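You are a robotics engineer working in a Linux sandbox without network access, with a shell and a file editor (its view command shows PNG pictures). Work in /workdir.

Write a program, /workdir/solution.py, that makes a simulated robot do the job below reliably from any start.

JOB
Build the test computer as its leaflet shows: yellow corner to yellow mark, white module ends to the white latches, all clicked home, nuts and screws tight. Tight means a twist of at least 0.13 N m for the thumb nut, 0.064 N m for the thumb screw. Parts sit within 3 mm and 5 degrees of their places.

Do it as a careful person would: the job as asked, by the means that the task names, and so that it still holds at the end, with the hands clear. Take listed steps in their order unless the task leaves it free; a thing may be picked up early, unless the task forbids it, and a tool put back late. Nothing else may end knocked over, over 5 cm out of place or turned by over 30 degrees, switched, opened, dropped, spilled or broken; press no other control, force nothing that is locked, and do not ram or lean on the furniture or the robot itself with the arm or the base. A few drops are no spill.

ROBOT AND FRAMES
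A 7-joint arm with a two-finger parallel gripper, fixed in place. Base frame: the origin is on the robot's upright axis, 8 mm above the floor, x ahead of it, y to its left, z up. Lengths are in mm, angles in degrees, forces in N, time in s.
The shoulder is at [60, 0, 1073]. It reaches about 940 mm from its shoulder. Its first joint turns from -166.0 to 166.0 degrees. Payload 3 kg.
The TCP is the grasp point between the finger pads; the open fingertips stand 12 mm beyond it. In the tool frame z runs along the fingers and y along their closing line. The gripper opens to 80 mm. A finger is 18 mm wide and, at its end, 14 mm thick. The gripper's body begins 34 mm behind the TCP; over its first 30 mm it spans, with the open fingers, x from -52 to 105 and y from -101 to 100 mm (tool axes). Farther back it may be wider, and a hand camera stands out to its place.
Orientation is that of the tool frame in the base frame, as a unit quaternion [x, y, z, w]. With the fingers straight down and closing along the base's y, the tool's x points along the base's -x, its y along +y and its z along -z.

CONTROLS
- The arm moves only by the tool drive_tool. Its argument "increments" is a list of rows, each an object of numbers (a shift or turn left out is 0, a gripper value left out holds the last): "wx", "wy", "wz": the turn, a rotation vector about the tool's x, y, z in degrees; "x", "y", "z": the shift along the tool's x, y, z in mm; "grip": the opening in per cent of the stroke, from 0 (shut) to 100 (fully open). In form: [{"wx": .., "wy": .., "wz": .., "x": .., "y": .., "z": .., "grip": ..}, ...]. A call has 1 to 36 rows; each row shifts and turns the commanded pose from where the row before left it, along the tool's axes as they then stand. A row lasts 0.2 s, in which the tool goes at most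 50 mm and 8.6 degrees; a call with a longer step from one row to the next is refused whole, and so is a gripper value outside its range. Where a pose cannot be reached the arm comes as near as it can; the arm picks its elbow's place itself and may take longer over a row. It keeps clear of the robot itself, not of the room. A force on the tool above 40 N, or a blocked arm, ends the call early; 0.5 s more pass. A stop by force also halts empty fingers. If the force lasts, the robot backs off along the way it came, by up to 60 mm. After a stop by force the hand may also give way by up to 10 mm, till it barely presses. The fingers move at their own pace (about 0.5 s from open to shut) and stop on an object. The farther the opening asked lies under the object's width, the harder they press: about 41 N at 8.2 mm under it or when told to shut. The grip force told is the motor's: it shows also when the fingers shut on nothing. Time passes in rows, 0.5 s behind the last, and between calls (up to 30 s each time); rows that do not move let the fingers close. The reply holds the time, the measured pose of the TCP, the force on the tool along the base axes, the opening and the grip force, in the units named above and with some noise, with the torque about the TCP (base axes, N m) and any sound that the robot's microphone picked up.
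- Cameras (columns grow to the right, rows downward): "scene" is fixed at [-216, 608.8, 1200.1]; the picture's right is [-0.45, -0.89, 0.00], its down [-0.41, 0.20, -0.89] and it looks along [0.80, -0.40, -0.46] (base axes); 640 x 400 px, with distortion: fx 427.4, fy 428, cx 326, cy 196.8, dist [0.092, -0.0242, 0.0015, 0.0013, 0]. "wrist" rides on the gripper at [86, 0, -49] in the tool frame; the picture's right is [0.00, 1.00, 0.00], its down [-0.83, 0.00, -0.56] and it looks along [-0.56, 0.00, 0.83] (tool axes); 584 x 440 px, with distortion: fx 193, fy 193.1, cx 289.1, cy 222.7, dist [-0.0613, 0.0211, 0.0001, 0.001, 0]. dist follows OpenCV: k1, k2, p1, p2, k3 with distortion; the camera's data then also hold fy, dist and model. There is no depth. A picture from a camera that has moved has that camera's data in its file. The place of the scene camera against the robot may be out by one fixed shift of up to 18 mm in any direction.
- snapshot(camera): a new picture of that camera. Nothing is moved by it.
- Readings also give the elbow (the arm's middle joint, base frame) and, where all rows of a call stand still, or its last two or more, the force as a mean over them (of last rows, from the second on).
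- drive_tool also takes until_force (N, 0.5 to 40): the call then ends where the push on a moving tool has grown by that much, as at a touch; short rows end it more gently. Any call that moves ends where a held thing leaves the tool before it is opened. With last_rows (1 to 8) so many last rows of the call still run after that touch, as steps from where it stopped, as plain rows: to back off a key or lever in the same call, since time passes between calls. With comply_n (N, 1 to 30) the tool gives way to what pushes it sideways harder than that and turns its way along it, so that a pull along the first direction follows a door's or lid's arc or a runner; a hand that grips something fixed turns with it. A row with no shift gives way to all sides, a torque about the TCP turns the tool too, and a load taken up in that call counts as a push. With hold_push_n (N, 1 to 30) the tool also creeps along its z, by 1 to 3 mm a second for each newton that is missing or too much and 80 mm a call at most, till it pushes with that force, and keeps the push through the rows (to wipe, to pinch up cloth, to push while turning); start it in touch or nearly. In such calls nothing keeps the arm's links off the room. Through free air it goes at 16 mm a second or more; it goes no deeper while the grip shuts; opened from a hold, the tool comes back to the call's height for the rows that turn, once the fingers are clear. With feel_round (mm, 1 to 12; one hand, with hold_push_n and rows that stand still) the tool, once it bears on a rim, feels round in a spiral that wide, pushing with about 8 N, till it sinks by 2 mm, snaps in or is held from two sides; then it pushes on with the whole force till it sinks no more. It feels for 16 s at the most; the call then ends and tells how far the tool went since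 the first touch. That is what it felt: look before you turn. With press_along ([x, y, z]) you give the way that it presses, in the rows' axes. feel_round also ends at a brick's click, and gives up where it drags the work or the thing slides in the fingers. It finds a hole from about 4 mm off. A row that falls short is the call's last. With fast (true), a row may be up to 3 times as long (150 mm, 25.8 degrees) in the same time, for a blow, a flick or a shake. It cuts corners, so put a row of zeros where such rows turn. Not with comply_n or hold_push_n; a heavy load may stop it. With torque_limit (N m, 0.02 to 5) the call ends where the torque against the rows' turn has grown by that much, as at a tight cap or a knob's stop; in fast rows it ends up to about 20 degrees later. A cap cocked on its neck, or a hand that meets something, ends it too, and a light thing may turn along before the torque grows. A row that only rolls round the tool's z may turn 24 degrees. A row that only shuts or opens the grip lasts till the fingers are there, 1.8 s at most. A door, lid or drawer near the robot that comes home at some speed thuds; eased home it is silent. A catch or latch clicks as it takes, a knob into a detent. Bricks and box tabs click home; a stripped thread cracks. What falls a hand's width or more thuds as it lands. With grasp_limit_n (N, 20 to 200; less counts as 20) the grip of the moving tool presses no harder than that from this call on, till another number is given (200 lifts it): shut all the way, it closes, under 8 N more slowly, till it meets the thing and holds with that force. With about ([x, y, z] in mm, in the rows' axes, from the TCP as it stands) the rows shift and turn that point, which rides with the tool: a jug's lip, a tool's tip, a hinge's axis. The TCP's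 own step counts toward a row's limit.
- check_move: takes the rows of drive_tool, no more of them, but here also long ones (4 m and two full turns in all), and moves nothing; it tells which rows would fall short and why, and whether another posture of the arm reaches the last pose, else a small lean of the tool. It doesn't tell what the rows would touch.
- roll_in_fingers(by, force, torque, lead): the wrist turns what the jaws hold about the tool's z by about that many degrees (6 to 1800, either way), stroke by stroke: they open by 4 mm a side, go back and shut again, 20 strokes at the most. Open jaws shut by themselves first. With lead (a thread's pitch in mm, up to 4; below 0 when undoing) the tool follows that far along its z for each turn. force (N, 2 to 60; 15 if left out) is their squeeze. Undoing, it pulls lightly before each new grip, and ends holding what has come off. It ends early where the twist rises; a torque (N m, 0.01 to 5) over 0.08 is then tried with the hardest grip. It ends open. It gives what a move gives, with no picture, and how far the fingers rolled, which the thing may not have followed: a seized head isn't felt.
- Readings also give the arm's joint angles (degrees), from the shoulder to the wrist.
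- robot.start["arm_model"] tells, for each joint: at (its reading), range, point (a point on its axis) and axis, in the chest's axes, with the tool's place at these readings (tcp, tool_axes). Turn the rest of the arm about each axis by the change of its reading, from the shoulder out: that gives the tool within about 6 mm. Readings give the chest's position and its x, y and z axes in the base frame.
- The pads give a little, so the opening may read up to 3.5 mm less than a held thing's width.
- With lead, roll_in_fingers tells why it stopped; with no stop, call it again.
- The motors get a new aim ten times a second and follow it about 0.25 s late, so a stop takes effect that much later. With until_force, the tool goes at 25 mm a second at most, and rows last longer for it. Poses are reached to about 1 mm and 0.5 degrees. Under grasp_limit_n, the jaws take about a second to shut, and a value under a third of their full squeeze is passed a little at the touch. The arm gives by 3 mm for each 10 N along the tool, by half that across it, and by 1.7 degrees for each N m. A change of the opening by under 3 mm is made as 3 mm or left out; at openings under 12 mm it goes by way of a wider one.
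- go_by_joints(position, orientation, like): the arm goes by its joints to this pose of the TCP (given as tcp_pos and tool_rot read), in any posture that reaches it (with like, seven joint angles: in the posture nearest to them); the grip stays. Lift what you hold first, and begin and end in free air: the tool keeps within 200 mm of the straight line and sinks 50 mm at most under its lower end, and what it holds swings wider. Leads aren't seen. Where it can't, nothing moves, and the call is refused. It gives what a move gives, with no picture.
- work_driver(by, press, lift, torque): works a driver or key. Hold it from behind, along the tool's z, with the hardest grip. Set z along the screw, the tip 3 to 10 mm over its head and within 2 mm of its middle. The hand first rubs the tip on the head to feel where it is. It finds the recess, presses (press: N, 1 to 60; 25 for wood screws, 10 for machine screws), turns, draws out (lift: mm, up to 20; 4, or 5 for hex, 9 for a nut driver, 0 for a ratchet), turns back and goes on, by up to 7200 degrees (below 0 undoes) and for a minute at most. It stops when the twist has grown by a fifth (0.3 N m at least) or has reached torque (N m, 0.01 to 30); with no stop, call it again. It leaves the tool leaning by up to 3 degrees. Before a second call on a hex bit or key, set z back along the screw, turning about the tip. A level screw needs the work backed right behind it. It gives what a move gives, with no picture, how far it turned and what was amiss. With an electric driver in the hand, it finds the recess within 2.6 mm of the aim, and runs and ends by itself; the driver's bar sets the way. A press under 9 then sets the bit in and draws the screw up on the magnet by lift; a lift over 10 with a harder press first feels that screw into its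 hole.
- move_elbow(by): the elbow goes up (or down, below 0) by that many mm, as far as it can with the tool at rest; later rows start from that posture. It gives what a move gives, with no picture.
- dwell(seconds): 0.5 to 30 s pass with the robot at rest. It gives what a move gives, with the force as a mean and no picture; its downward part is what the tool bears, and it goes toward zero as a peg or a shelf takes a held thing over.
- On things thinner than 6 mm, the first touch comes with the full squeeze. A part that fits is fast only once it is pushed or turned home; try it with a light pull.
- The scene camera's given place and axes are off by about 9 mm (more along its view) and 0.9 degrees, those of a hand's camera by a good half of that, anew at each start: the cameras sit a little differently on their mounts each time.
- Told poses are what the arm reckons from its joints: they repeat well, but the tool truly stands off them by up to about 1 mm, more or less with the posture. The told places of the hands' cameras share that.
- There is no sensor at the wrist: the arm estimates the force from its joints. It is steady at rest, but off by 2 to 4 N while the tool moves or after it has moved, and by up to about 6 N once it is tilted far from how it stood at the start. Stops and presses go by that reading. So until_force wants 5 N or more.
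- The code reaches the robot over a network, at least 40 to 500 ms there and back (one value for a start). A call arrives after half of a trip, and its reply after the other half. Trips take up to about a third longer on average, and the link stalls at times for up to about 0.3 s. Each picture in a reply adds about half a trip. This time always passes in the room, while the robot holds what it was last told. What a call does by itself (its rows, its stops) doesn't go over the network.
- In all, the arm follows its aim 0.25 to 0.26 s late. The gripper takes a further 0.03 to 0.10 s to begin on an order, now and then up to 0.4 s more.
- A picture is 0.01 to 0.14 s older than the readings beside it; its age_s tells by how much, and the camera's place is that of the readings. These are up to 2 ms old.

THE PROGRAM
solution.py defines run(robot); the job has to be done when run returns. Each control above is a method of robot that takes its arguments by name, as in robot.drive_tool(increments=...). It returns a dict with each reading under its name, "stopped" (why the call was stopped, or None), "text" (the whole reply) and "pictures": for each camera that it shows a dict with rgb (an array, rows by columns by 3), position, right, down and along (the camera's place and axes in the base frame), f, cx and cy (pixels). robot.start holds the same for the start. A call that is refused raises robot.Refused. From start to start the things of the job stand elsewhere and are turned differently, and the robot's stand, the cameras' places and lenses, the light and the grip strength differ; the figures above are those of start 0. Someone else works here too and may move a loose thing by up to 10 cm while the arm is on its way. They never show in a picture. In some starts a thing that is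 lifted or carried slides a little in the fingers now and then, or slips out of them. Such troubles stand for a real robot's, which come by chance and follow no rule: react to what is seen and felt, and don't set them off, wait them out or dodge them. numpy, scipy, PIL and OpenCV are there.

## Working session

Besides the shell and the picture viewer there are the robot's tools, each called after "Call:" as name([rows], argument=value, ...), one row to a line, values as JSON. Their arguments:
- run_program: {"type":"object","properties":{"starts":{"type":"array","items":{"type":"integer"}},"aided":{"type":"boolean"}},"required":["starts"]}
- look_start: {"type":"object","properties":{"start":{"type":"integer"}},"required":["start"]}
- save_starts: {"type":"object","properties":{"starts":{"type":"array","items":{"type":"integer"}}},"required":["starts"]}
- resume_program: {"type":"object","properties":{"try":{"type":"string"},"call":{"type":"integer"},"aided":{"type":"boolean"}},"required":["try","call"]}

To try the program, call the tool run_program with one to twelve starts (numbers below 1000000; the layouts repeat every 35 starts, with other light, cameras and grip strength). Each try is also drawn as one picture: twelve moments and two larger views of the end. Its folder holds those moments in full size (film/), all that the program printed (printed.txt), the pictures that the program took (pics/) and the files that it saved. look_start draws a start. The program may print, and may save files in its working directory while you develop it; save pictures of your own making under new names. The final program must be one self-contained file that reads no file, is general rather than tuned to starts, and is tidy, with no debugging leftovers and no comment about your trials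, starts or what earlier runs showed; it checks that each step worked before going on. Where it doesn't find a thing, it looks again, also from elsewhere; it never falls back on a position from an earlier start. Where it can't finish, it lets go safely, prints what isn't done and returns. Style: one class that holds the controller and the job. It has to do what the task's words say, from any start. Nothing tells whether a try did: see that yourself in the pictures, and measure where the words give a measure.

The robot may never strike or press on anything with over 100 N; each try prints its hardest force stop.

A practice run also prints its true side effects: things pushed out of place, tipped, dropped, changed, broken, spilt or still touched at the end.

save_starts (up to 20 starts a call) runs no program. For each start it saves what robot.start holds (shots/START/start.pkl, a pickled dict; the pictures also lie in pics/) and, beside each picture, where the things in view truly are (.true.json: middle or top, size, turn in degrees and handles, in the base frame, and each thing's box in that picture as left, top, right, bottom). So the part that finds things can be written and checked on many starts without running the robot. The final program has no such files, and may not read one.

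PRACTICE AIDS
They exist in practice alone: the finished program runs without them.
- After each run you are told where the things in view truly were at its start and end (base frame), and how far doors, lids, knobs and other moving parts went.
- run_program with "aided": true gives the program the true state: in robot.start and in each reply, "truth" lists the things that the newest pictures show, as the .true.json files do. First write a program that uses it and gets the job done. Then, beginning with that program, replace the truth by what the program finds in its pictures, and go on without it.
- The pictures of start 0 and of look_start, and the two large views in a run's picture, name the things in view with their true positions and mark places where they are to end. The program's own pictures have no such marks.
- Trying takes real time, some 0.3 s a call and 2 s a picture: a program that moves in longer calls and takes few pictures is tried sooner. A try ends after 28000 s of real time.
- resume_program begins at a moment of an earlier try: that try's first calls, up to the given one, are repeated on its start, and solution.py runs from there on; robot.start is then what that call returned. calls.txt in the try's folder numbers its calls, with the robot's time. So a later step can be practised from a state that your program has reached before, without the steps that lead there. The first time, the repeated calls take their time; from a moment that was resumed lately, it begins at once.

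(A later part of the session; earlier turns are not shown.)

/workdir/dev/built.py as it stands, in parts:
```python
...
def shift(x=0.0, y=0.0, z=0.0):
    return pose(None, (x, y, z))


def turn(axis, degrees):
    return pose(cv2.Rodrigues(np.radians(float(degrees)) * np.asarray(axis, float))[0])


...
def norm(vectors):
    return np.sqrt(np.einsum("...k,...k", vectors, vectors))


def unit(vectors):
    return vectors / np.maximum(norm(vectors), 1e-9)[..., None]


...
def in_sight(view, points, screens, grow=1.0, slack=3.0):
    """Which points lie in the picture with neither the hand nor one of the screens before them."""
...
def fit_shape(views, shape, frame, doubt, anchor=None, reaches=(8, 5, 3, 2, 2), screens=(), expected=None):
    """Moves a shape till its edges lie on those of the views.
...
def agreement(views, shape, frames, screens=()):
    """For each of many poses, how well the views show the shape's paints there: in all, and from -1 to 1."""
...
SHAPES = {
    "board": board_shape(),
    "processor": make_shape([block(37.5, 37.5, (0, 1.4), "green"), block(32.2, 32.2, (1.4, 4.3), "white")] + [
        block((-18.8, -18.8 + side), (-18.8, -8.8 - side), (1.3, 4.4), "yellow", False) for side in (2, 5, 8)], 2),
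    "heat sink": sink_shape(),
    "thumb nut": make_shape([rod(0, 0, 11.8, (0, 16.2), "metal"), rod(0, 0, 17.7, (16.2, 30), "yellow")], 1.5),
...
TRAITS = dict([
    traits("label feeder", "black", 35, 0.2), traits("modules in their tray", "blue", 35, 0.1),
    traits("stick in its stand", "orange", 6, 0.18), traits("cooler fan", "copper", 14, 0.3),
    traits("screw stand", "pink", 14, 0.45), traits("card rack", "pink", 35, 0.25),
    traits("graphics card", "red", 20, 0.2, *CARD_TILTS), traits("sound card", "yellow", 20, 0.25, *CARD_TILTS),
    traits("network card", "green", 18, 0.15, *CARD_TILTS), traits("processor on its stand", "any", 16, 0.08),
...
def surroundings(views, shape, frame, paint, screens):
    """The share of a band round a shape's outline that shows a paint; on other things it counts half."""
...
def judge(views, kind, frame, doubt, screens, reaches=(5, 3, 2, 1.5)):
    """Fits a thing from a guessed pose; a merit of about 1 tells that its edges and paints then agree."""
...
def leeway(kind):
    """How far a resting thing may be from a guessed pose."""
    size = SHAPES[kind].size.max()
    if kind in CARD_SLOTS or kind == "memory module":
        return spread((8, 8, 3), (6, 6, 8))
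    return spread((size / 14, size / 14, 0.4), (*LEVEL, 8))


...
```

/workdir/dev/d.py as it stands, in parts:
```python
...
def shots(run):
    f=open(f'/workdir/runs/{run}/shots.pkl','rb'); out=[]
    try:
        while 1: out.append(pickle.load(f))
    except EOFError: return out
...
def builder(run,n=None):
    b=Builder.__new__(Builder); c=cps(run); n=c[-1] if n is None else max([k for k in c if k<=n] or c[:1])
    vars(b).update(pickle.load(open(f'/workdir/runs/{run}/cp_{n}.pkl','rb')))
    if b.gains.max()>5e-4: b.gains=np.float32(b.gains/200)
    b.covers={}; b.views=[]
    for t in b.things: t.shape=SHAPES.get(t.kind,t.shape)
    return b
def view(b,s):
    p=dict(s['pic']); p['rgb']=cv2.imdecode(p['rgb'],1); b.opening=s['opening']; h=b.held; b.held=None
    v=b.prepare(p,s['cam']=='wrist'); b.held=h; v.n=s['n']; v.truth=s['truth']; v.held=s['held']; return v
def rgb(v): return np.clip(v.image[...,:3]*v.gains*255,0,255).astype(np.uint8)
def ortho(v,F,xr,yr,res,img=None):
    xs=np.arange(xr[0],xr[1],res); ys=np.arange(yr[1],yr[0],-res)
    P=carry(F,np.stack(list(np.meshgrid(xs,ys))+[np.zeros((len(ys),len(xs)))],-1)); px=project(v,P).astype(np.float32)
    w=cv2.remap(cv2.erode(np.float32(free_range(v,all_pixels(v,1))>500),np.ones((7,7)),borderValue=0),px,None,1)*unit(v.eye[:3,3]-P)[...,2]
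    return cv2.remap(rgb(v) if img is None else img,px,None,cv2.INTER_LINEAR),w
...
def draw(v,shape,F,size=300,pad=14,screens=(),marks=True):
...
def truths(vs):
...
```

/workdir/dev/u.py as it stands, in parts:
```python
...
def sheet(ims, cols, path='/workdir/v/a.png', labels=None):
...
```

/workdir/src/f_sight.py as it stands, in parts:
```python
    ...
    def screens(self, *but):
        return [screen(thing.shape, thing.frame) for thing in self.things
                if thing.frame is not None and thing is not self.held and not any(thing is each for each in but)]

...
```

Call:
run_program(starts=[8,11,22,2,9,0], aided=true)

```text
start 8: the program ran to its end; ended at 710 s after 574 calls; force stops 0; side effects: none; picture: runs/012_start8/film.png
truly, at the start (base frame, mm): processor middle [505.0, 161.0, 751.0], turned -7.0 degrees; heat sink middle [819.0, 277.0, 756.0], turned -7.0 degrees; thumb nut middle [595.0, 54.0, 744.0], turned -156.0 degrees; thumb nut middle [427.0, 190.0, 744.0], turned -8.0 degrees; cooler fan middle [695.0, 153.0, 743.0], turned -17.0 degrees; long memory module middle [591.0, 276.0, 760.0], turned -31.0 degrees; long memory module middle [613.0, 263.0, 760.0], turned -31.0 degrees; long memory module middle [635.0, 249.0, 760.0], turned -31.0 degrees; long memory module middle [657.0, 236.0, 760.0], turned -31.0 degrees; graphics card middle [271.0, 678.0, 776.0], turned -30.0 degrees; network card middle [237.0, 710.0, 776.0], turned -30.0 degrees; sound card middle [196.0, 728.0, 776.0], turned -30.0 degrees; thumb screw middle [38.0, 556.0, 742.0], turned -159.0 degrees; thumb screw middle [93.0, 590.0, 742.0], turned -67.0 degrees; thumb screw middle [256.0, 537.0, 742.0], turned 179.0 degrees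; boot stick middle [622.0, 99.0, 763.0], turned -34.0 degrees
truly, at the end (base frame, mm): processor middle [505.0, 161.0, 751.0], turned -7.0 degrees; heat sink middle [819.0, 277.0, 756.0], turned -7.0 degrees; thumb nut middle [595.0, 54.0, 744.0], turned -156.0 degrees; thumb nut middle [427.0, 190.0, 744.0], turned -8.0 degrees; cooler fan middle [695.0, 153.0, 743.0], turned -17.0 degrees; long memory module middle [591.0, 276.0, 760.0], turned -31.0 degrees; long memory module middle [613.0, 263.0, 760.0], turned -31.0 degrees; long memory module middle [635.0, 249.0, 760.0], turned -31.0 degrees; long memory module middle [657.0, 236.0, 760.0], turned -31.0 degrees; graphics card middle [271.0, 678.0, 776.0], turned -30.0 degrees; network card middle [237.0, 710.0, 776.0], turned -30.0 degrees; sound card middle [196.0, 728.0, 776.0], turned -30.0 degrees; thumb screw middle [38.0, 556.0, 742.0], turned -159.0 degrees; thumb screw middle [93.0, 590.0, 742.0], turned -67.0 degrees; thumb screw middle [256.0, 537.0, 742.0], turned 179.0 degrees; boot stick middle [622.0, 99.0, 763.0], turned -34.0 degrees

start 11: the program ran to its end; ended at 821 s after 709 calls; force stops 0; side effects: none; picture: runs/012_start11/film.png
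truly, at the start (base frame, mm): processor middle [574.0, 71.0, 747.0], turned -58.0 degrees; heat sink middle [910.0, 244.0, 753.0], turned -104.0 degrees; thumb nut middle [721.0, 371.0, 741.0], turned -118.0 degrees; thumb nut middle [869.0, 23.0, 741.0], turned 127.0 degrees; cooler fan middle [699.0, 42.0, 740.0], turned -50.0 degrees; long memory module middle [695.0, 260.0, 757.0], turned -37.0 degrees; long memory module middle [716.0, 244.0, 757.0], turned -37.0 degrees; long memory module middle [736.0, 229.0, 757.0], turned -37.0 degrees; long memory module middle [757.0, 213.0, 757.0], turned -37.0 degrees; graphics card middle [373.0, 576.0, 773.0], turned -50.0 degrees; network card middle [353.0, 617.0, 773.0], turned -50.0 degrees; sound card middle [320.0, 648.0, 773.0], turned -50.0 degrees; thumb screw middle [296.0, 477.0, 739.0], turned 144.0 degrees; thumb screw middle [84.0, 465.0, 739.0], turned 23.0 degrees; thumb screw middle [199.0, 510.0, 739.0], turned 99.0 degrees; boot stick middle [642.0, 141.0, 760.0], turned -32.0 degrees
truly, at the end (base frame, mm): processor middle [574.0, 71.0, 747.0], turned -58.0 degrees; heat sink middle [910.0, 244.0, 753.0], turned -104.0 degrees; thumb nut middle [869.0, 23.0, 741.0], turned 127.0 degrees; cooler fan middle [699.0, 42.0, 740.0], turned -50.0 degrees; long memory module middle [716.0, 244.0, 757.0], turned -37.0 degrees; long memory module middle [736.0, 229.0, 757.0], turned -37.0 degrees; long memory module middle [757.0, 213.0, 757.0], turned -37.0 degrees; graphics card middle [373.0, 576.0, 773.0], turned -50.0 degrees; network card middle [353.0, 617.0, 773.0], turned -50.0 degrees; sound card middle [320.0, 648.0, 773.0], turned -50.0 degrees; thumb screw middle [296.0, 477.0,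 739.0], turned 144.0 degrees; thumb screw middle [84.0, 465.0, 739.0], turned 23.0 degrees; thumb screw middle [199.0, 510.0, 739.0], turned 99.0 degrees; boot stick middle [642.0, 141.0, 760.0], turned -32.0 degrees; flat battery pack middle [874.0, -126.0, 741.0], turned -37.0 degrees; modular optical drive middle [964.0, -34.0, 763.0], turned -127.0 degrees

start 22: the program ran to its end; ended at 856 s after 756 calls; force stops 0; side effects: none; picture: runs/012_start22/film.png
truly, at the start (base frame, mm): processor middle [570.0, 193.0, 755.0], turned -61.0 degrees; heat sink middle [809.0, 273.0, 761.0], turned 80.0 degrees; thumb nut middle [695.0, 190.0, 749.0], turned -93.0 degrees; thumb nut middle [433.0, 227.0, 749.0], turned -43.0 degrees; cooler fan middle [770.0, 165.0, 748.0], turned 159.0 degrees; long memory module middle [645.0, 376.0, 765.0], turned -37.0 degrees; long memory module middle [666.0, 361.0, 765.0], turned -37.0 degrees; long memory module middle [687.0, 345.0, 765.0], turned -37.0 degrees; long memory module middle [707.0, 329.0, 765.0], turned -37.0 degrees; graphics card middle [272.0, 655.0, 781.0], turned -17.0 degrees; network card middle [233.0, 679.0, 780.0], turned -17.0 degrees; sound card middle [188.0, 687.0, 780.0], turned -17.0 degrees; thumb screw middle [217.0, 535.0, 747.0], turned 152.0 degrees; thumb screw middle [285.0, 544.0, 747.0], turned 147.0 degrees; thumb screw middle [345.0, 641.0, 747.0], turned -127.0 degrees; boot stick middle [650.0, 139.0, 767.0], turned -59.0 degrees
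truly, at the end (base frame, mm): processor middle [570.0, 193.0, 755.0], turned -61.0 degrees; heat sink middle [809.0, 273.0, 761.0], turned 80.0 degrees; thumb nut middle [695.0, 190.0, 749.0], turned -93.0 degrees; thumb nut middle [433.0, 227.0, 749.0], turned -43.0 degrees; cooler fan middle [770.0, 165.0, 748.0], turned 159.0 degrees; long memory module middle [645.0, 376.0, 765.0], turned -37.0 degrees; long memory module middle [666.0, 361.0, 765.0], turned -37.0 degrees; long memory module middle [687.0, 345.0, 765.0], turned -37.0 degrees; long memory module middle [707.0, 329.0, 765.0], turned -37.0 degrees; graphics card middle [272.0, 655.0, 781.0], turned -17.0 degrees; network card middle [214.0, 673.0, 780.0], turned -17.0 degrees; sound card middle [186.0, 688.0, 780.0], turned -17.0 degrees; thumb screw middle [217.0, 535.0, 747.0], turned 152.0 degrees; thumb screw middle [285.0, 544.0, 747.0], turned 147.0 degrees; thumb screw middle [345.0, 641.0, 747.0], turned -127.0 degrees; boot stick middle [650.0, 139.0, 767.0], turned -59.0 degrees

start 2: the program ran to its end; ended at 721 s after 610 calls; force stops 0; side effects: lap drive was pushed out of place; picture: runs/012_start2/film.png
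truly, at the start (base frame, mm): processor middle [521.0, 28.0, 762.0], turned -47.0 degrees; heat sink middle [774.0, 48.0, 767.0], turned -47.0 degrees; thumb nut middle [813.0, 173.0, 756.0], turned 74.0 degrees; cooler fan middle [681.0, -71.0, 755.0], turned 82.0 degrees; long memory module middle [659.0, 173.0, 772.0], turned -47.0 degrees; long memory module middle [677.0, 154.0, 772.0], turned -47.0 degrees; long memory module middle [695.0, 135.0, 772.0], turned -47.0 degrees; long memory module middle [712.0, 116.0, 772.0], turned -47.0 degrees; graphics card middle [124.0, 385.0, 758.0], turned -75.0 degrees; network card middle [203.0, 513.0, 759.0], turned -138.0 degrees; sound card middle [390.0, 567.0, 756.0], turned -158.0 degrees; thumb screw middle [267.0, 371.0, 754.0], turned -125.0 degrees; thumb screw middle [127.0, 528.0, 754.0], turned 96.0 degrees; thumb screw middle [366.0, 449.0, 754.0], turned -63.0 degrees; boot stick middle [582.0, -53.0, 774.0], turned -47.0 degrees; mainboard test frame middle [461.0, 284.0, 793.0], turned -47.0 degrees
truly, at the end (base frame, mm): processor middle [521.0, 28.0, 762.0], turned -47.0 degrees; heat sink middle [774.0, 48.0, 767.0], turned -47.0 degrees; thumb nut middle [813.0, 173.0, 756.0], turned 74.0 degrees; thumb nut middle [858.0, 26.0, 756.0], turned -93.0 degrees; cooler fan middle [681.0, -71.0, 755.0], turned 82.0 degrees; long memory module middle [659.0, 173.0, 772.0], turned -47.0 degrees; long memory module middle [677.0, 154.0, 772.0], turned -47.0 degrees; long memory module middle [695.0, 135.0, 772.0], turned -47.0 degrees; long memory module middle [712.0, 116.0, 772.0], turned -47.0 degrees; graphics card middle [124.0, 385.0, 758.0], turned -75.0 degrees; network card middle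 [203.0, 513.0, 759.0], turned -138.0 degrees; sound card middle [390.0, 567.0, 756.0], turned -158.0 degrees; thumb screw middle [267.0, 371.0, 754.0], turned -125.0 degrees; thumb screw middle [127.0, 528.0, 754.0], turned 96.0 degrees; thumb screw middle [366.0, 449.0, 754.0], turned -63.0 degrees; boot stick middle [582.0, -53.0, 774.0], turned -47.0 degrees

start 9: the program ran to its end; ended at 807 s after 575 calls; force stops 0; side effects: none; picture: runs/012_start9/film.png
truly, at the start (base frame, mm): processor middle [531.0, -13.0, 756.0], turned -29.0 degrees; heat sink middle [867.0, 99.0, 761.0], turned -81.0 degrees; thumb nut middle [601.0, 409.0, 749.0], turned 12.0 degrees; thumb nut middle [708.0, -142.0, 749.0], turned -43.0 degrees; cooler fan middle [751.0, -66.0, 748.0], turned -101.0 degrees; long memory module middle [639.0, 163.0, 765.0], turned -51.0 degrees; long memory module middle [656.0, 142.0, 765.0], turned -51.0 degrees; long memory module middle [672.0, 122.0, 765.0], turned -51.0 degrees; long memory module middle [688.0, 102.0, 765.0], turned -51.0 degrees; graphics card middle [448.0, 561.0, 751.0], turned 111.0 degrees; network card middle [152.0, 497.0, 750.0], turned 163.0 degrees; sound card middle [453.0, 654.0, 746.0], turned -4.0 degrees; thumb screw middle [278.0, 404.0, 747.0], turned 24.0 degrees; thumb screw middle [188.0, 324.0, 747.0], turned 77.0 degrees; thumb screw middle [397.0, 479.0, 747.0], turned -96.0 degrees; boot stick middle [696.0, -5.0, 768.0], turned -40.0 degrees
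truly, at the end (base frame, mm): processor middle [531.0, -13.0, 756.0], turned -29.0 degrees; heat sink middle [867.0, 99.0, 761.0], turned -81.0 degrees; thumb nut middle [601.0, 409.0, 749.0], turned 12.0 degrees; thumb nut middle [708.0, -142.0, 749.0], turned -43.0 degrees; cooler fan middle [751.0, -66.0, 748.0], turned -101.0 degrees; long memory module middle [639.0, 163.0, 765.0], turned -51.0 degrees; long memory module middle [656.0, 142.0, 765.0], turned -51.0 degrees; long memory module middle [672.0, 122.0, 765.0], turned -51.0 degrees; long memory module middle [688.0, 102.0, 765.0], turned -51.0 degrees; graphics card middle [448.0, 561.0, 751.0], turned 111.0 degrees; network card middle [152.0, 497.0, 750.0], turned 163.0 degrees; sound card middle [453.0, 654.0, 746.0], turned -4.0 degrees; thumb screw middle [278.0, 404.0, 747.0], turned 24.0 degrees; thumb screw middle [188.0, 324.0, 747.0], turned 77.0 degrees; thumb screw middle [397.0, 479.0, 747.0], turned -96.0 degrees; boot stick middle [696.0, -5.0, 768.0], turned -40.0 degrees

start 0: the program ran to its end; ended at 827 s after 623 calls; force stops 0; side effects: none; picture: runs/012_start0/film.png
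truly, at the start (base frame, mm): processor middle [667.0, 49.0, 747.0], turned -21.0 degrees; heat sink middle [872.0, -5.0, 753.0], turned -171.0 degrees; thumb nut middle [555.0, 42.0, 741.0], turned -160.0 degrees; thumb nut middle [948.0, 68.0, 741.0], turned 80.0 degrees; cooler fan middle [809.0, -145.0, 740.0], turned 96.0 degrees; long memory module middle [814.0, 197.0, 757.0], turned -45.0 degrees; long memory module middle [832.0, 179.0, 757.0], turned -45.0 degrees; long memory module middle [851.0, 160.0, 757.0], turned -45.0 degrees; long memory module middle [869.0, 142.0, 757.0], turned -45.0 degrees; graphics card middle [458.0, 531.0, 773.0], turned -50.0 degrees; network card middle [239.0, 399.0, 738.0], turned -67.0 degrees; sound card middle [405.0, 603.0, 773.0], turned -50.0 degrees; thumb screw middle [413.0, 406.0, 739.0], turned -49.0 degrees; thumb screw middle [622.0, 553.0, 739.0], turned -136.0 degrees; thumb screw middle [358.0, 332.0, 739.0], turned 177.0 degrees; boot stick middle [695.0, -43.0, 760.0], turned -49.0 degrees
truly, at the end (base frame, mm): processor middle [667.0, 49.0, 747.0], turned -21.0 degrees; heat sink middle [872.0, -5.0, 753.0], turned -171.0 degrees; thumb nut middle [555.0, 42.0, 741.0], turned -160.0 degrees; thumb nut middle [948.0, 68.0, 741.0], turned 80.0 degrees; long memory module middle [814.0, 197.0, 757.0], turned -45.0 degrees; long memory module middle [832.0, 179.0, 757.0], turned -45.0 degrees; long memory module middle [851.0, 160.0, 757.0], turned -45.0 degrees; long memory module middle [869.0, 142.0, 757.0], turned -45.0 degrees; graphics card middle [458.0, 531.0, 773.0], turned -50.0 degrees; network card middle [239.0, 399.0, 738.0], turned -67.0 degrees; sound card middle [405.0,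 603.0, 773.0], turned -50.0 degrees; thumb screw middle [413.0, 406.0, 739.0], turned -49.0 degrees; thumb screw middle [622.0, 553.0, 739.0], turned -136.0 degrees; thumb screw middle [358.0, 332.0, 739.0], turned 177.0 degrees; boot stick middle [695.0, -43.0, 760.0], turned -49.0 degrees; card holder middle [420.0, 554.0, 742.0], turned -50.0 degrees
```

```bash
cd /workdir; for s in 8 22 9; do echo == $s; grep -h '^#' runs/012_start$s/log.txt | grep -v 'close \(mod\|sti\|coo\|scr\|car\|pro\|hea\|gra\|sou\|net\|thumb n\)' | cut -c1-100; done
```

```text
== 8
# 24 t=27 CHECKPOINT board
# 60 t=54 stock 53.007893800735474 24.583755366 [('label feeder', 0.85), ('modules in their tray', 1
# 60 t=54 CHECKPOINT survey
# 69 t=81 EX modules in their tray 60 0.94 [0.1 0. ] 
# 78 t=88 EX stick in its stand 69 1.35 [0.2 0.2] ERR [ 0.1 -0.5 -3.2] yaw -34.0 tilt 0 z [740.0, 78
# 87 t=94 EX cooler fan 78 1.17 [0.3 0.1] ERR [ 0.1 -0.1 -0.1] yaw -17.0 tilt 0 z [735.0, 751.0]
# 96 t=104 EX screw stand 87 1.41 [0.4 0.1] 
# 105 t=111 EX graphics card 96 0.91 [0.7 0.4] ERR [-0.2  0.4 -0.1] yaw -30.0 tilt 0 z [741.0, 810.0
# 114 t=119 EX card rack 105 0.92 None 
# 123 t=125 EX sound card 114 0.78 [0.5 0.3] ERR [-0.2 -0.6 -0.3] yaw -30.0 tilt 3 z [741.0, 811.0]
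# 132 t=133 EX network card 123 0.64 [0.7 0.4] ERR [-0.1 -0.8  0.5] yaw -30.0 tilt 3 z [741.0, 811.0
# 141 t=145 EX processor on its stand 132 1.72 [0.5 0.1] ERR [-0.4  0.4 -7.1] yaw -7.0 tilt 0 z [748
# 150 t=156 EX heat sink 141 2.33 [0.8 0.1] ERR [-0.  -0.1 -0.4] yaw -7.0 tilt 0 z [735.0, 776.0]
# 159 t=166 EX thumb nut 150 1.14 [1.2 4.1] ERR [ 0.5  0.1 -0.5] yaw -8.0 tilt 90 z [735.0, 753.0]
# 168 t=174 EX thumb nut 159 1.22 [0.7 0.3] ERR [ 0.2  0.5 -0.4] yaw -156.0 tilt 90 z [735.0, 753.0]
# 177 t=188 close thumb screw 0.39 [-401.8  -85.7  -14.6] ypr [149.2  90.   95.7]
# 195 t=209 close thumb screw 0.42 [-401.8  -85.5  -14.4] ypr [148.   90.   94.8]
# 204 t=226 close thumb screw 0.38 [-401.5  -85.5  -14.7] ypr [145.3  90.   90.9]
# 213 t=238 close thumb screw 0.11 [524.9 -95.3 -14.6] ypr [150.2  90.  162.2]
# 222 t=249 close thumb screw 0.1 [ 492.3 -195.   -13.9] ypr [155.9  90.  159.2]
# 267 t=294 close thumb screw 0.39 [-401.   -85.7  -14.8] ypr [151.1  90.   95.5]
# 276 t=308 close thumb screw 0.45 [252.9 249.8 -14.2] ypr [156.8  90.  133.3]
# 285 t=322 close thumb screw 0.09 [ 428.9 -193.8  -14.6] ypr [160.4  90.  -61.3]
# 294 t=332 close thumb screw 0.07 [515.2   7.4 -14.5] ypr [159.2  90.  167.8]
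# 294 t=332 EX thumb screw FAILED the thumb screw was not found
# 303 t=351 close thumb screw 0.36 [-356.1  -22.8  -15. ] ypr [153.6  90.    4. ]
# 321 t=376 close thumb screw 0.33 [-357.   -24.4  -15.5] ypr [148.5  90.    1.3]
# 330 t=391 close thumb screw 0.6 [-357.3  -24.2  -14.3] ypr [159.3  90.   14.5]
# 339 t=408 close thumb screw 0.3 [-356.4  -22.4  -14.4] ypr [149.5  90.   -0.3]
# 348 t=426 close thumb screw 0.5 [505.2 104.8 -15. ] ypr [153.6  90.    8.5]
# 357 t=436 close thumb screw 0.08 [525.7 -92.8 -14.9] ypr [150.   90.  176.9]
# 402 t=485 close thumb screw 0.35 [-356.6  -23.1  -16.1] ypr [152.3  90.    1.2]
# 411 t=496 close thumb screw 0.6 [-357.3  -24.2  -14.3] ypr [150.1  90.    5. ]
# 420 t=512 close thumb screw 0.34 [-357.1  -25.   -14.3] ypr [150.1  90.    6.9]
# 429 t=526 close thumb screw 0.12 [524.3 -96.2 -14.3] ypr [152.   90.  157.3]
# 438 t=537 close thumb screw 0.08 [ 497.3 -215.4  -15. ] ypr [162.5  90.  106.8]
# 438 t=537 EX thumb screw FAILED the thumb screw was not found
# 447 t=550 close thumb screw 0.3 [-213.5   25.1  -14.4] ypr [146.8  90.  115.3]
# 465 t=568 close thumb screw 0.31 [-213.4   24.9  -14.6] ypr [146.5  90.  114.7]
# 474 t=585 close thumb screw 0.32 [-214.    25.4  -14.4] ypr [145.7  90.  115. ]
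# 483 t=600 close thumb screw 0.32 [-357.4  -24.8  -15.3] ypr [155.2  90.   10.5]
# 492 t=612 close thumb screw 0.53 [-357.   -24.2  -14.4] ypr [144.6  90.   -0.3]
# 501 t=624 close thumb screw 0.2 [525.9 -96.8 -14.6] ypr [150.5  90.  153.7]
# 546 t=669 close thumb screw 0.35 [-213.6   24.9  -15.1] ypr [155.6  90.  123.6]
# 555 t=684 close thumb screw 0.27 [-355.5  -21.5  -15.2] ypr [153.2  90.   -1. ]
# 564 t=695 close thumb screw 0.56 [-357.1  -24.   -14.8] ypr [141.6  90.   -3.3]
# 573 t=708 close thumb screw 0.21 [525.5 -97.1 -14.5] ypr [150.7  90.  153.1]
# 573 t=708 EX thumb screw FAILED the thumb screw was not found
# 574 t=710 CHECKPOINT stock
== 22
# 24 t=28 CHECKPOINT board
# 60 t=56 stock 60.55591607093811 32.171416026 [('label feeder', 1.07), ('modules in their tray', 1.
# 60 t=56 CHECKPOINT survey
# 69 t=90 EX modules in their tray 60 0.69 [0.4 0.1] 
# 78 t=97 EX stick in its stand 69 1.45 [0.1 0.2] ERR [ 0.6 -0.5 -2.6] yaw -59.0 tilt 0 z [745.0, 79
# 87 t=104 EX cooler fan 78 1.12 [0.3 0.2] ERR [ 0.3 -0.2 -0.3] yaw 159.0 tilt 0 z [740.0, 756.0]
# 96 t=115 EX screw stand 87 1.33 [0.3 0.1] 
# 105 t=122 EX graphics card 96 0.72 [0.8 0.9] ERR [ 1.4  0.5 -0.1] yaw -17.0 tilt 0 z [746.0, 815.0
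# 114 t=130 EX card rack 105 0.89 None 
# 123 t=136 EX sound card 114 0.67 [1.2 0.5] ERR [ 1.2 -0.1  0.7] yaw -17.0 tilt 3 z [746.0, 815.0]
# 231 t=227 EX network card FAILED the network card was not found
# 240 t=239 EX processor on its stand 231 1.68 [0.8 0.4] ERR [ 0.3 -1.  -5.9] yaw -61.0 tilt 0 z [75
# 294 t=295 EX heat sink FAILED the heat sink was not found
# 304 t=317 EX thumb nut 294 0.99 [0.8 0.2] ERR [ 0.5 -0.1 -0.1] yaw -43.0 tilt 90 z [740.0, 758.0]
# 314 t=330 EX thumb nut 304 1.12 [0.4 0.2] ERR [ 0.3 -1.9  0. ] yaw -93.0 tilt 90 z [740.0, 758.0]
# 323 t=341 close thumb screw 0.37 [-203.7    9.6  -14.8] ypr [-41.4  90.  -43.5]
# 341 t=358 close thumb screw 0.66 [-200.3   -3.1  -15. ] ypr [-39.7  90.  -76.8]
# 350 t=371 close thumb screw 0.67 [-194.6  140.4  -14.4] ypr [-43.9  90.   57.2]
# 360 t=381 close thumb screw 0.31 [-200.4  111.9  -15.9] ypr [ -35.6   90.  -120.2]
# 369 t=398 close thumb screw 0.63 [-261.8  -69.7  -14.6] ypr [-40.3  90.  -40.9]
# 378 t=406 close thumb screw 0.64 [-204.4    6.7  -14.4] ypr [-40.8  90.  -48.8]
# 387 t=419 close thumb screw 0.53 [-182.4  136.7  -14.7] ypr [-41.   90.   97.9]
# 396 t=429 close thumb screw 0.39 [-237.8 -109.5  -14.2] ypr [ -39.8   90.  -128.6]
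# 406 t=438 close thumb screw 0.04 [  23.8 -205.5  -15.2] ypr [-39.4  90.  139.8]
# 422 t=453 close thumb screw 0.28 [-199.3  112.   -16.9] ypr [ -38.7   90.  -128.3]
# 467 t=498 close thumb screw 0.43 [-184.   135.7  -14.7] ypr [-41.2  90.   95.1]
# 476 t=507 close thumb screw 0.27 [-199.1  111.8  -16.6] ypr [ -38.6   90.  -129.7]
# 485 t=521 close thumb screw 0.28 [383.   49.6 -14. ] ypr [ -42.6   90.  -135.9]
# 494 t=533 close thumb screw 0.51 [460.6 -56.  -14.1] ypr [ -40.7   90.  -144.4]
# 494 t=533 EX thumb screw FAILED the thumb screw was not found
# 503 t=540 close thumb screw 0.13 [524.5 -95.2 -14.3] ypr [-42.1  90.  -36.4]
# 521 t=567 close thumb screw 0.52 [-260.9  -68.5  -13.7] ypr [-43.9  90.  -43.7]
# 530 t=576 close thumb screw 0.31 [-198.9  112.1  -16.7] ypr [ -38.6   90.  -129.8]
# 539 t=588 close thumb screw 0.15 [523.5 -95.2 -14.1] ypr [-40.9  90.  -35.7]
# 548 t=599 close thumb screw 0.23 [377.   61.6 -14.9] ypr [-41.1  90.  -64. ]
# 593 t=646 close thumb screw 0.49 [-182.8  136.3  -14.8] ypr [-39.9  90.   97.6]
# 602 t=657 close thumb screw 0.1 [525.  -91.3 -14.4] ypr [-44.4  90.  -24.4]
# 611 t=669 close thumb screw 0.23 [-199.6  112.1  -16.1] ypr [ -42.1   90.  -133.9]
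# 620 t=682 close thumb screw 0.33 [354.4 110.9 -13.4] ypr [-42.4  90.  -82.7]
# 620 t=682 EX thumb screw FAILED the thumb screw was not found
# 629 t=695 close thumb screw 0.56 [-204.4   10.   -14.5] ypr [-39.  90. -39.]
# 647 t=714 close thumb screw 0.57 [-204.4    9.8  -14.7] ypr [-41.1  90.  -41.6]
# 656 t=736 close thumb screw 0.58 [-201.7  108.8  -16.1] ypr [ -42.3   90.  -114.9]
# 665 t=746 close thumb screw 0.53 [-203.4    6.9  -14.8] ypr [-44.   90.  -53.2]
# 674 t=759 close thumb screw 0.14 [524.2 -94.8 -14.4] ypr [-45.7  90.  -40.6]
# 683 t=771 close thumb screw 0.24 [-200.   111.7  -15.8] ypr [ -38.2   90.  -125. ]
# 728 t=814 close thumb screw 0.58 [-204.2    9.9  -14.4] ypr [-44.5  90.  -45. ]
# 737 t=831 close thumb screw 0.59 [-196.4  142.3  -14.7] ypr [-41.5  90.   54.2]
# 746 t=842 close thumb screw 0.11 [524.4 -92.7 -14.5] ypr [-43.3  90.  -27.9]
# 755 t=854 close thumb screw 0.23 [-200.   111.7  -16.1] ypr [ -42.4   90.  -131.5]
# 755 t=854 EX thumb screw FAILED the thumb screw was not found
# 756 t=856 CHECKPOINT stock
== 9
# 24 t=32 CHECKPOINT board
# 60 t=67 stock 55.03445076942444 26.464997547 [('label feeder', 1.2), ('modules in their tray', 1.0
# 60 t=67 CHECKPOINT survey
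# 69 t=97 EX modules in their tray 60 0.83 [0.3 0.1] 
# 78 t=106 EX stick in its stand 69 1.07 [0.3 0.3] ERR [-0.1 -0.3 -3. ] yaw -40.0 tilt 0 z [745.0, 7
# 87 t=115 EX cooler fan 78 1.17 [0.3 0. ] ERR [-0.6 -0.3  0.1] yaw -101.0 tilt 0 z [740.0, 756.0]
# 96 t=127 EX screw stand 87 1.26 [0.1 0. ] 
# 105 t=138 EX graphics card 96 1.13 [0.5 0.9] ERR [-1.4  0.3  0.9] yaw 111.0 tilt 90 z [740.0, 762.
# 114 t=146 EX card rack 105 1.99 [0.3 0. ] 
# 123 t=157 EX sound card 114 1.53 [0.3 0.7] ERR [-0.  -0.5  0.1] yaw -4.0 tilt 90 z [733.0, 760.0]
# 132 t=166 EX network card 123 2.19 [0.4 0.3] ERR [-0.3  0.3  0.1] yaw 163.0 tilt 98 z [731.0, 769.
# 141 t=178 EX processor on its stand 132 1.3 [0.6 0.1] ERR [-0.5  0.3 -6.7] yaw -29.0 tilt 0 z [753
# 150 t=196 EX heat sink 141 1.49 None ERR [-0.2  0.1 -0.1] yaw -81.0 tilt 0 z [740.0, 781.0]
# 159 t=206 EX thumb nut 150 1.28 [0.3 1.8] ERR [0.1 0.2 0.2] yaw -43.0 tilt 90 z [740.0, 758.0]
# 168 t=222 EX thumb nut 159 1.37 [0.5 1.7] ERR [ 0.2  0.3 -0.2] yaw 12.0 tilt 90 z [740.0, 758.0]
# 177 t=235 close thumb screw 0.38 [-261.4  -90.5  -14.6] ypr [147.6  90.  151.6]
# 195 t=256 close thumb screw 0.29 [-231.2 -157.5  -15.2] ypr [ 149.5   90.  -153.6]
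# 204 t=271 close thumb screw 0.31 [-230.  -157.   -15.1] ypr [ 154.5   90.  -145.2]
# 213 t=282 close thumb screw 0.29 [-188.8   82.7  -14.9] ypr [155.1  90.   21.3]
# 222 t=296 close thumb screw 0.12 [ 524.8 -102.4  -14.5] ypr [153.3  90.  148.9]
# 231 t=304 close thumb screw 0.13 [ 524.7 -102.5  -14.5] ypr [153.6  90.  149.3]
# 276 t=356 close thumb screw 0.29 [-230.6 -157.4  -14.7] ypr [ 147.9   90.  -152.7]
# 285 t=377 close thumb screw 0.49 [522.  161.1 -13.8] ypr [154.5  90.  -81.6]
# 294 t=391 close thumb screw 0.33 [-188.9   83.   -15.3] ypr [144.9  90.   10. ]
# 303 t=412 close thumb screw 0.47 [508.3 160.2 -14.3] ypr [ 154.9   90.  -141. ]
# 303 t=412 EX thumb screw FAILED the thumb screw was not found
# 312 t=424 close thumb screw 0.08 [ 448.7 -217.8  -14.7] ypr [145.7  90.  109.3]
# 330 t=442 close thumb screw 0.1 [514.9  -9.6 -14.6] ypr [155.6  90.  174.3]
# 339 t=461 close thumb screw 0.28 [-317.8  -91.7  -14.8] ypr [151.4  90.  151.8]
# 348 t=482 close thumb screw 0.51 [520.2 162.4 -14.3] ypr [153.9  90.  -91.1]
# 357 t=496 close thumb screw 0.33 [-188.8   83.   -15.3] ypr [144.9  90.   10. ]
# 366 t=518 close thumb screw 0.48 [508.3 160.3 -14.5] ypr [ 156.    90.  -140.3]
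# 411 t=573 close thumb screw 0.31 [-230.6 -156.9  -15.2] ypr [ 155.7   90.  -145.4]
# 420 t=585 close thumb screw 0.31 [-188.8   83.   -15.2] ypr [146.5  90.    4.4]
# 429 t=598 close thumb screw 0.18 [525.1 -92.7 -14.1] ypr [153.9  90.  165.9]
# 438 t=616 close thumb screw 0.52 [521.6 161.6 -14.4] ypr [155.9  90.  -80.8]
# 438 t=616 EX thumb screw FAILED the thumb screw was not found
# 447 t=631 close thumb screw 0.25 [-216.7  -34.   -14.7] ypr [152.6  90.  -99.2]
# 465 t=653 close thumb screw 0.32 [-216.9  -34.3  -15.1] ypr [154.8  90.  -97. ]
# 474 t=670 close thumb screw 0.26 [-230.6 -157.7  -14.9] ypr [ 152.9   90.  -154. ]
# 483 t=681 close thumb screw 0.27 [-189.5   82.4  -14.6] ypr [149.3  90.   10. ]
# 492 t=692 close thumb screw 0.3 [-216.6  -34.6  -15.1] ypr [157.4  90.  -93.1]
# 501 t=706 close thumb screw 0.16 [525.9 -92.5 -13.9] ypr [153.9  90.  169.3]
# 546 t=758 close thumb screw 0.28 [-230.7 -157.1  -14.7] ypr [ 147.    90.  -153.3]
# 555 t=769 close thumb screw 0.31 [-216.8  -34.5  -15. ] ypr [155.3  90.  -96.1]
# 565 t=791 close thumb screw 0.55 [520.4 162.4 -14.4] ypr [152.9  90.  -92.1]
# 574 t=805 close thumb screw 0.34 [-188.4   83.   -15.1] ypr [150.2  90.   15.5]
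# 574 t=805 EX thumb screw FAILED the thumb screw was not found
# 575 t=807 CHECKPOINT stock
```

```bash
cd /workdir && export OMP_NUM_THREADS=1 OPENBLAS_NUM_THREADS=1 && cat > dev/t6.py <<'E'
from d import *
ims=[]
for r,lo,hi in (('012_start8',168,177),('012_start8',294,303),('012_start9',168,177),('012_start22',314,323),('012_start22',360,369),('012_start0',168,177),('012_start2',168,177),('012_start11',168,177)):
    b=builder(r,60); vs=[view(b,s) for s in shots(r) if lo<s['n']<=hi]
    T=[t for t in truths(vs) if t['name']=='thumb screw']
    if not T: continue
    t=min(T,key=lambda t:norm(vs[0].eye[:2,3]-t['centre'][:2]))
    k='thumb screw'; sh=SHAPES[k]
    R=[judge(vs,k,shift(*t['centre'][:2],b.bench)@turn(Z,t['yaw']+a)@TRAITS[k].rests[0],leeway(k)/4,b.screens()[:1],(3,2,1.5)) for a in (0,90,180,270)]
    f=max(R,key=lambda e:e.merit)
    print(r,[round(float(e.merit),2) for e in R],'score',round(fit_shape(vs,sh,f.frame,leeway(k),reaches=(1.5,))[1],2),'share',agreement(vs,sh,f.frame[None])[1],'spill',round(surroundings(vs,sh,f.frame,'metal',b.screens()[:1]),2),[round(norm(v.eye[:3,3]-t['centre'])) for v in vs])
    for v in (vs*3)[:3]: ims+=[draw(v,sh,f.frame,150,14,marks=False),draw(v,sh,f.frame,150,14)]
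sheet(ims,12)
E
python3 dev/t6.py
```

```text
012_start8 [0.08, 0.05, 0.39, 0.06] score 0.24 share [0.13] spill 0.0 [94, 95, 95]
012_start8 [0.16, 0.06, 0.3, 0.06] score 0.19 share [0.18] spill 0.0 [94, 94, 96]
012_start9 [0.07, 0.02, 0.21, 0.02] score 0.2 share [-0.09] spill 0.0 [109, 108, 111]
012_start22 [0.16, 0.06, 0.36, 0.07] score 0.2 share [0.27] spill 0.03 [95, 126, 129]
012_start22 [0.14, 0.03, 0.28, 0.07] score 0.2 share [0.1] spill 0.03 [128, 97, 124]
012_start0 [0.12, 0.05, 0.32, 0.04] score 0.23 share [0.06] spill 0.0 [101, 104, 100]
012_start2 [0.12, 0.08, 0.5, 0.09] score 0.24 share [0.28] spill 0.0 [110, 110, 111]
012_start11 [0.0, 0.0, 0.0, 0.0] score 0.0 share [0.] spill 0.0 [228, 205, 213]
```

View /workdir/v/a.png

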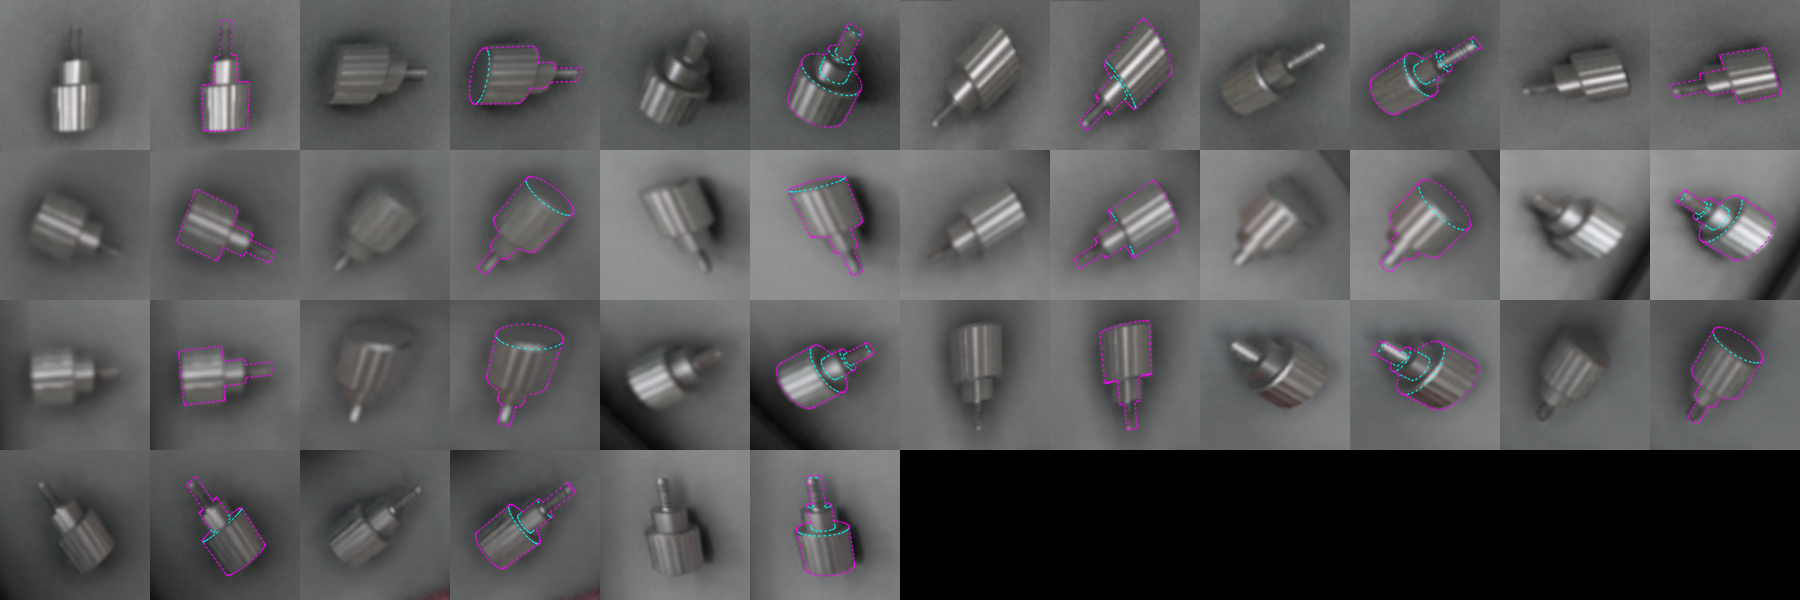

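```bash
cd /workdir && export OMP_NUM_THREADS=1 OPENBLAS_NUM_THREADS=1 && cat > dev/t7.py <<'E'
from d import *
ims=[]
for r in ('012_start8','012_start9','012_start22','012_start0','012_start2','012_start11'):
    b=builder(r,60); S=shots(r); V=[view(b,s) for s in S[:21]+S[54:110]]
    T=[t for t in truths(V[:21]) if t['name']=='thumb screw']; t=T[0]; c=np.array(t['centre'])
    V=[v for v in V if in_sight(v,c+np.array([X,-X,Y,-Y])*15,b.screens()[:1]).all() and unit(v.eye[:3,3]-c)[2]>0.75]
    for D in (95,130,180,240):
        v=min(V,key=lambda v:abs(norm(v.eye[:3,3]-c)-D)); V=[x for x in V if x is not v]
        im=v.image[...,:3]*v.gains; g=np.log(im.mean(2)+0.05)
        warm=cv2.GaussianBlur((im[...,0]-0.5*im[...,1]-0.5*im[...,2])/(im.mean(2)+0.05),(0,0),1.0); warm-=cv2.GaussianBlur(warm,(0,0),25)
        for m in (rgb(v),np.uint8(np.clip(128+warm*1500,0,255)),np.uint8(np.clip(v.image[...,3]/20000*255/0.06,0,255))):
            o=ortho(v,shift(*c),(-28,28),(-28,28),0.45,m)[0].copy(); cv2.putText(o,'%d'%norm(v.eye[:3,3]-c),(2,10),0,0.35,(255,255,0)); ims.append(o)
sheet(ims,12)
E
python3 dev/t7.py
```

```text
(no output)
```

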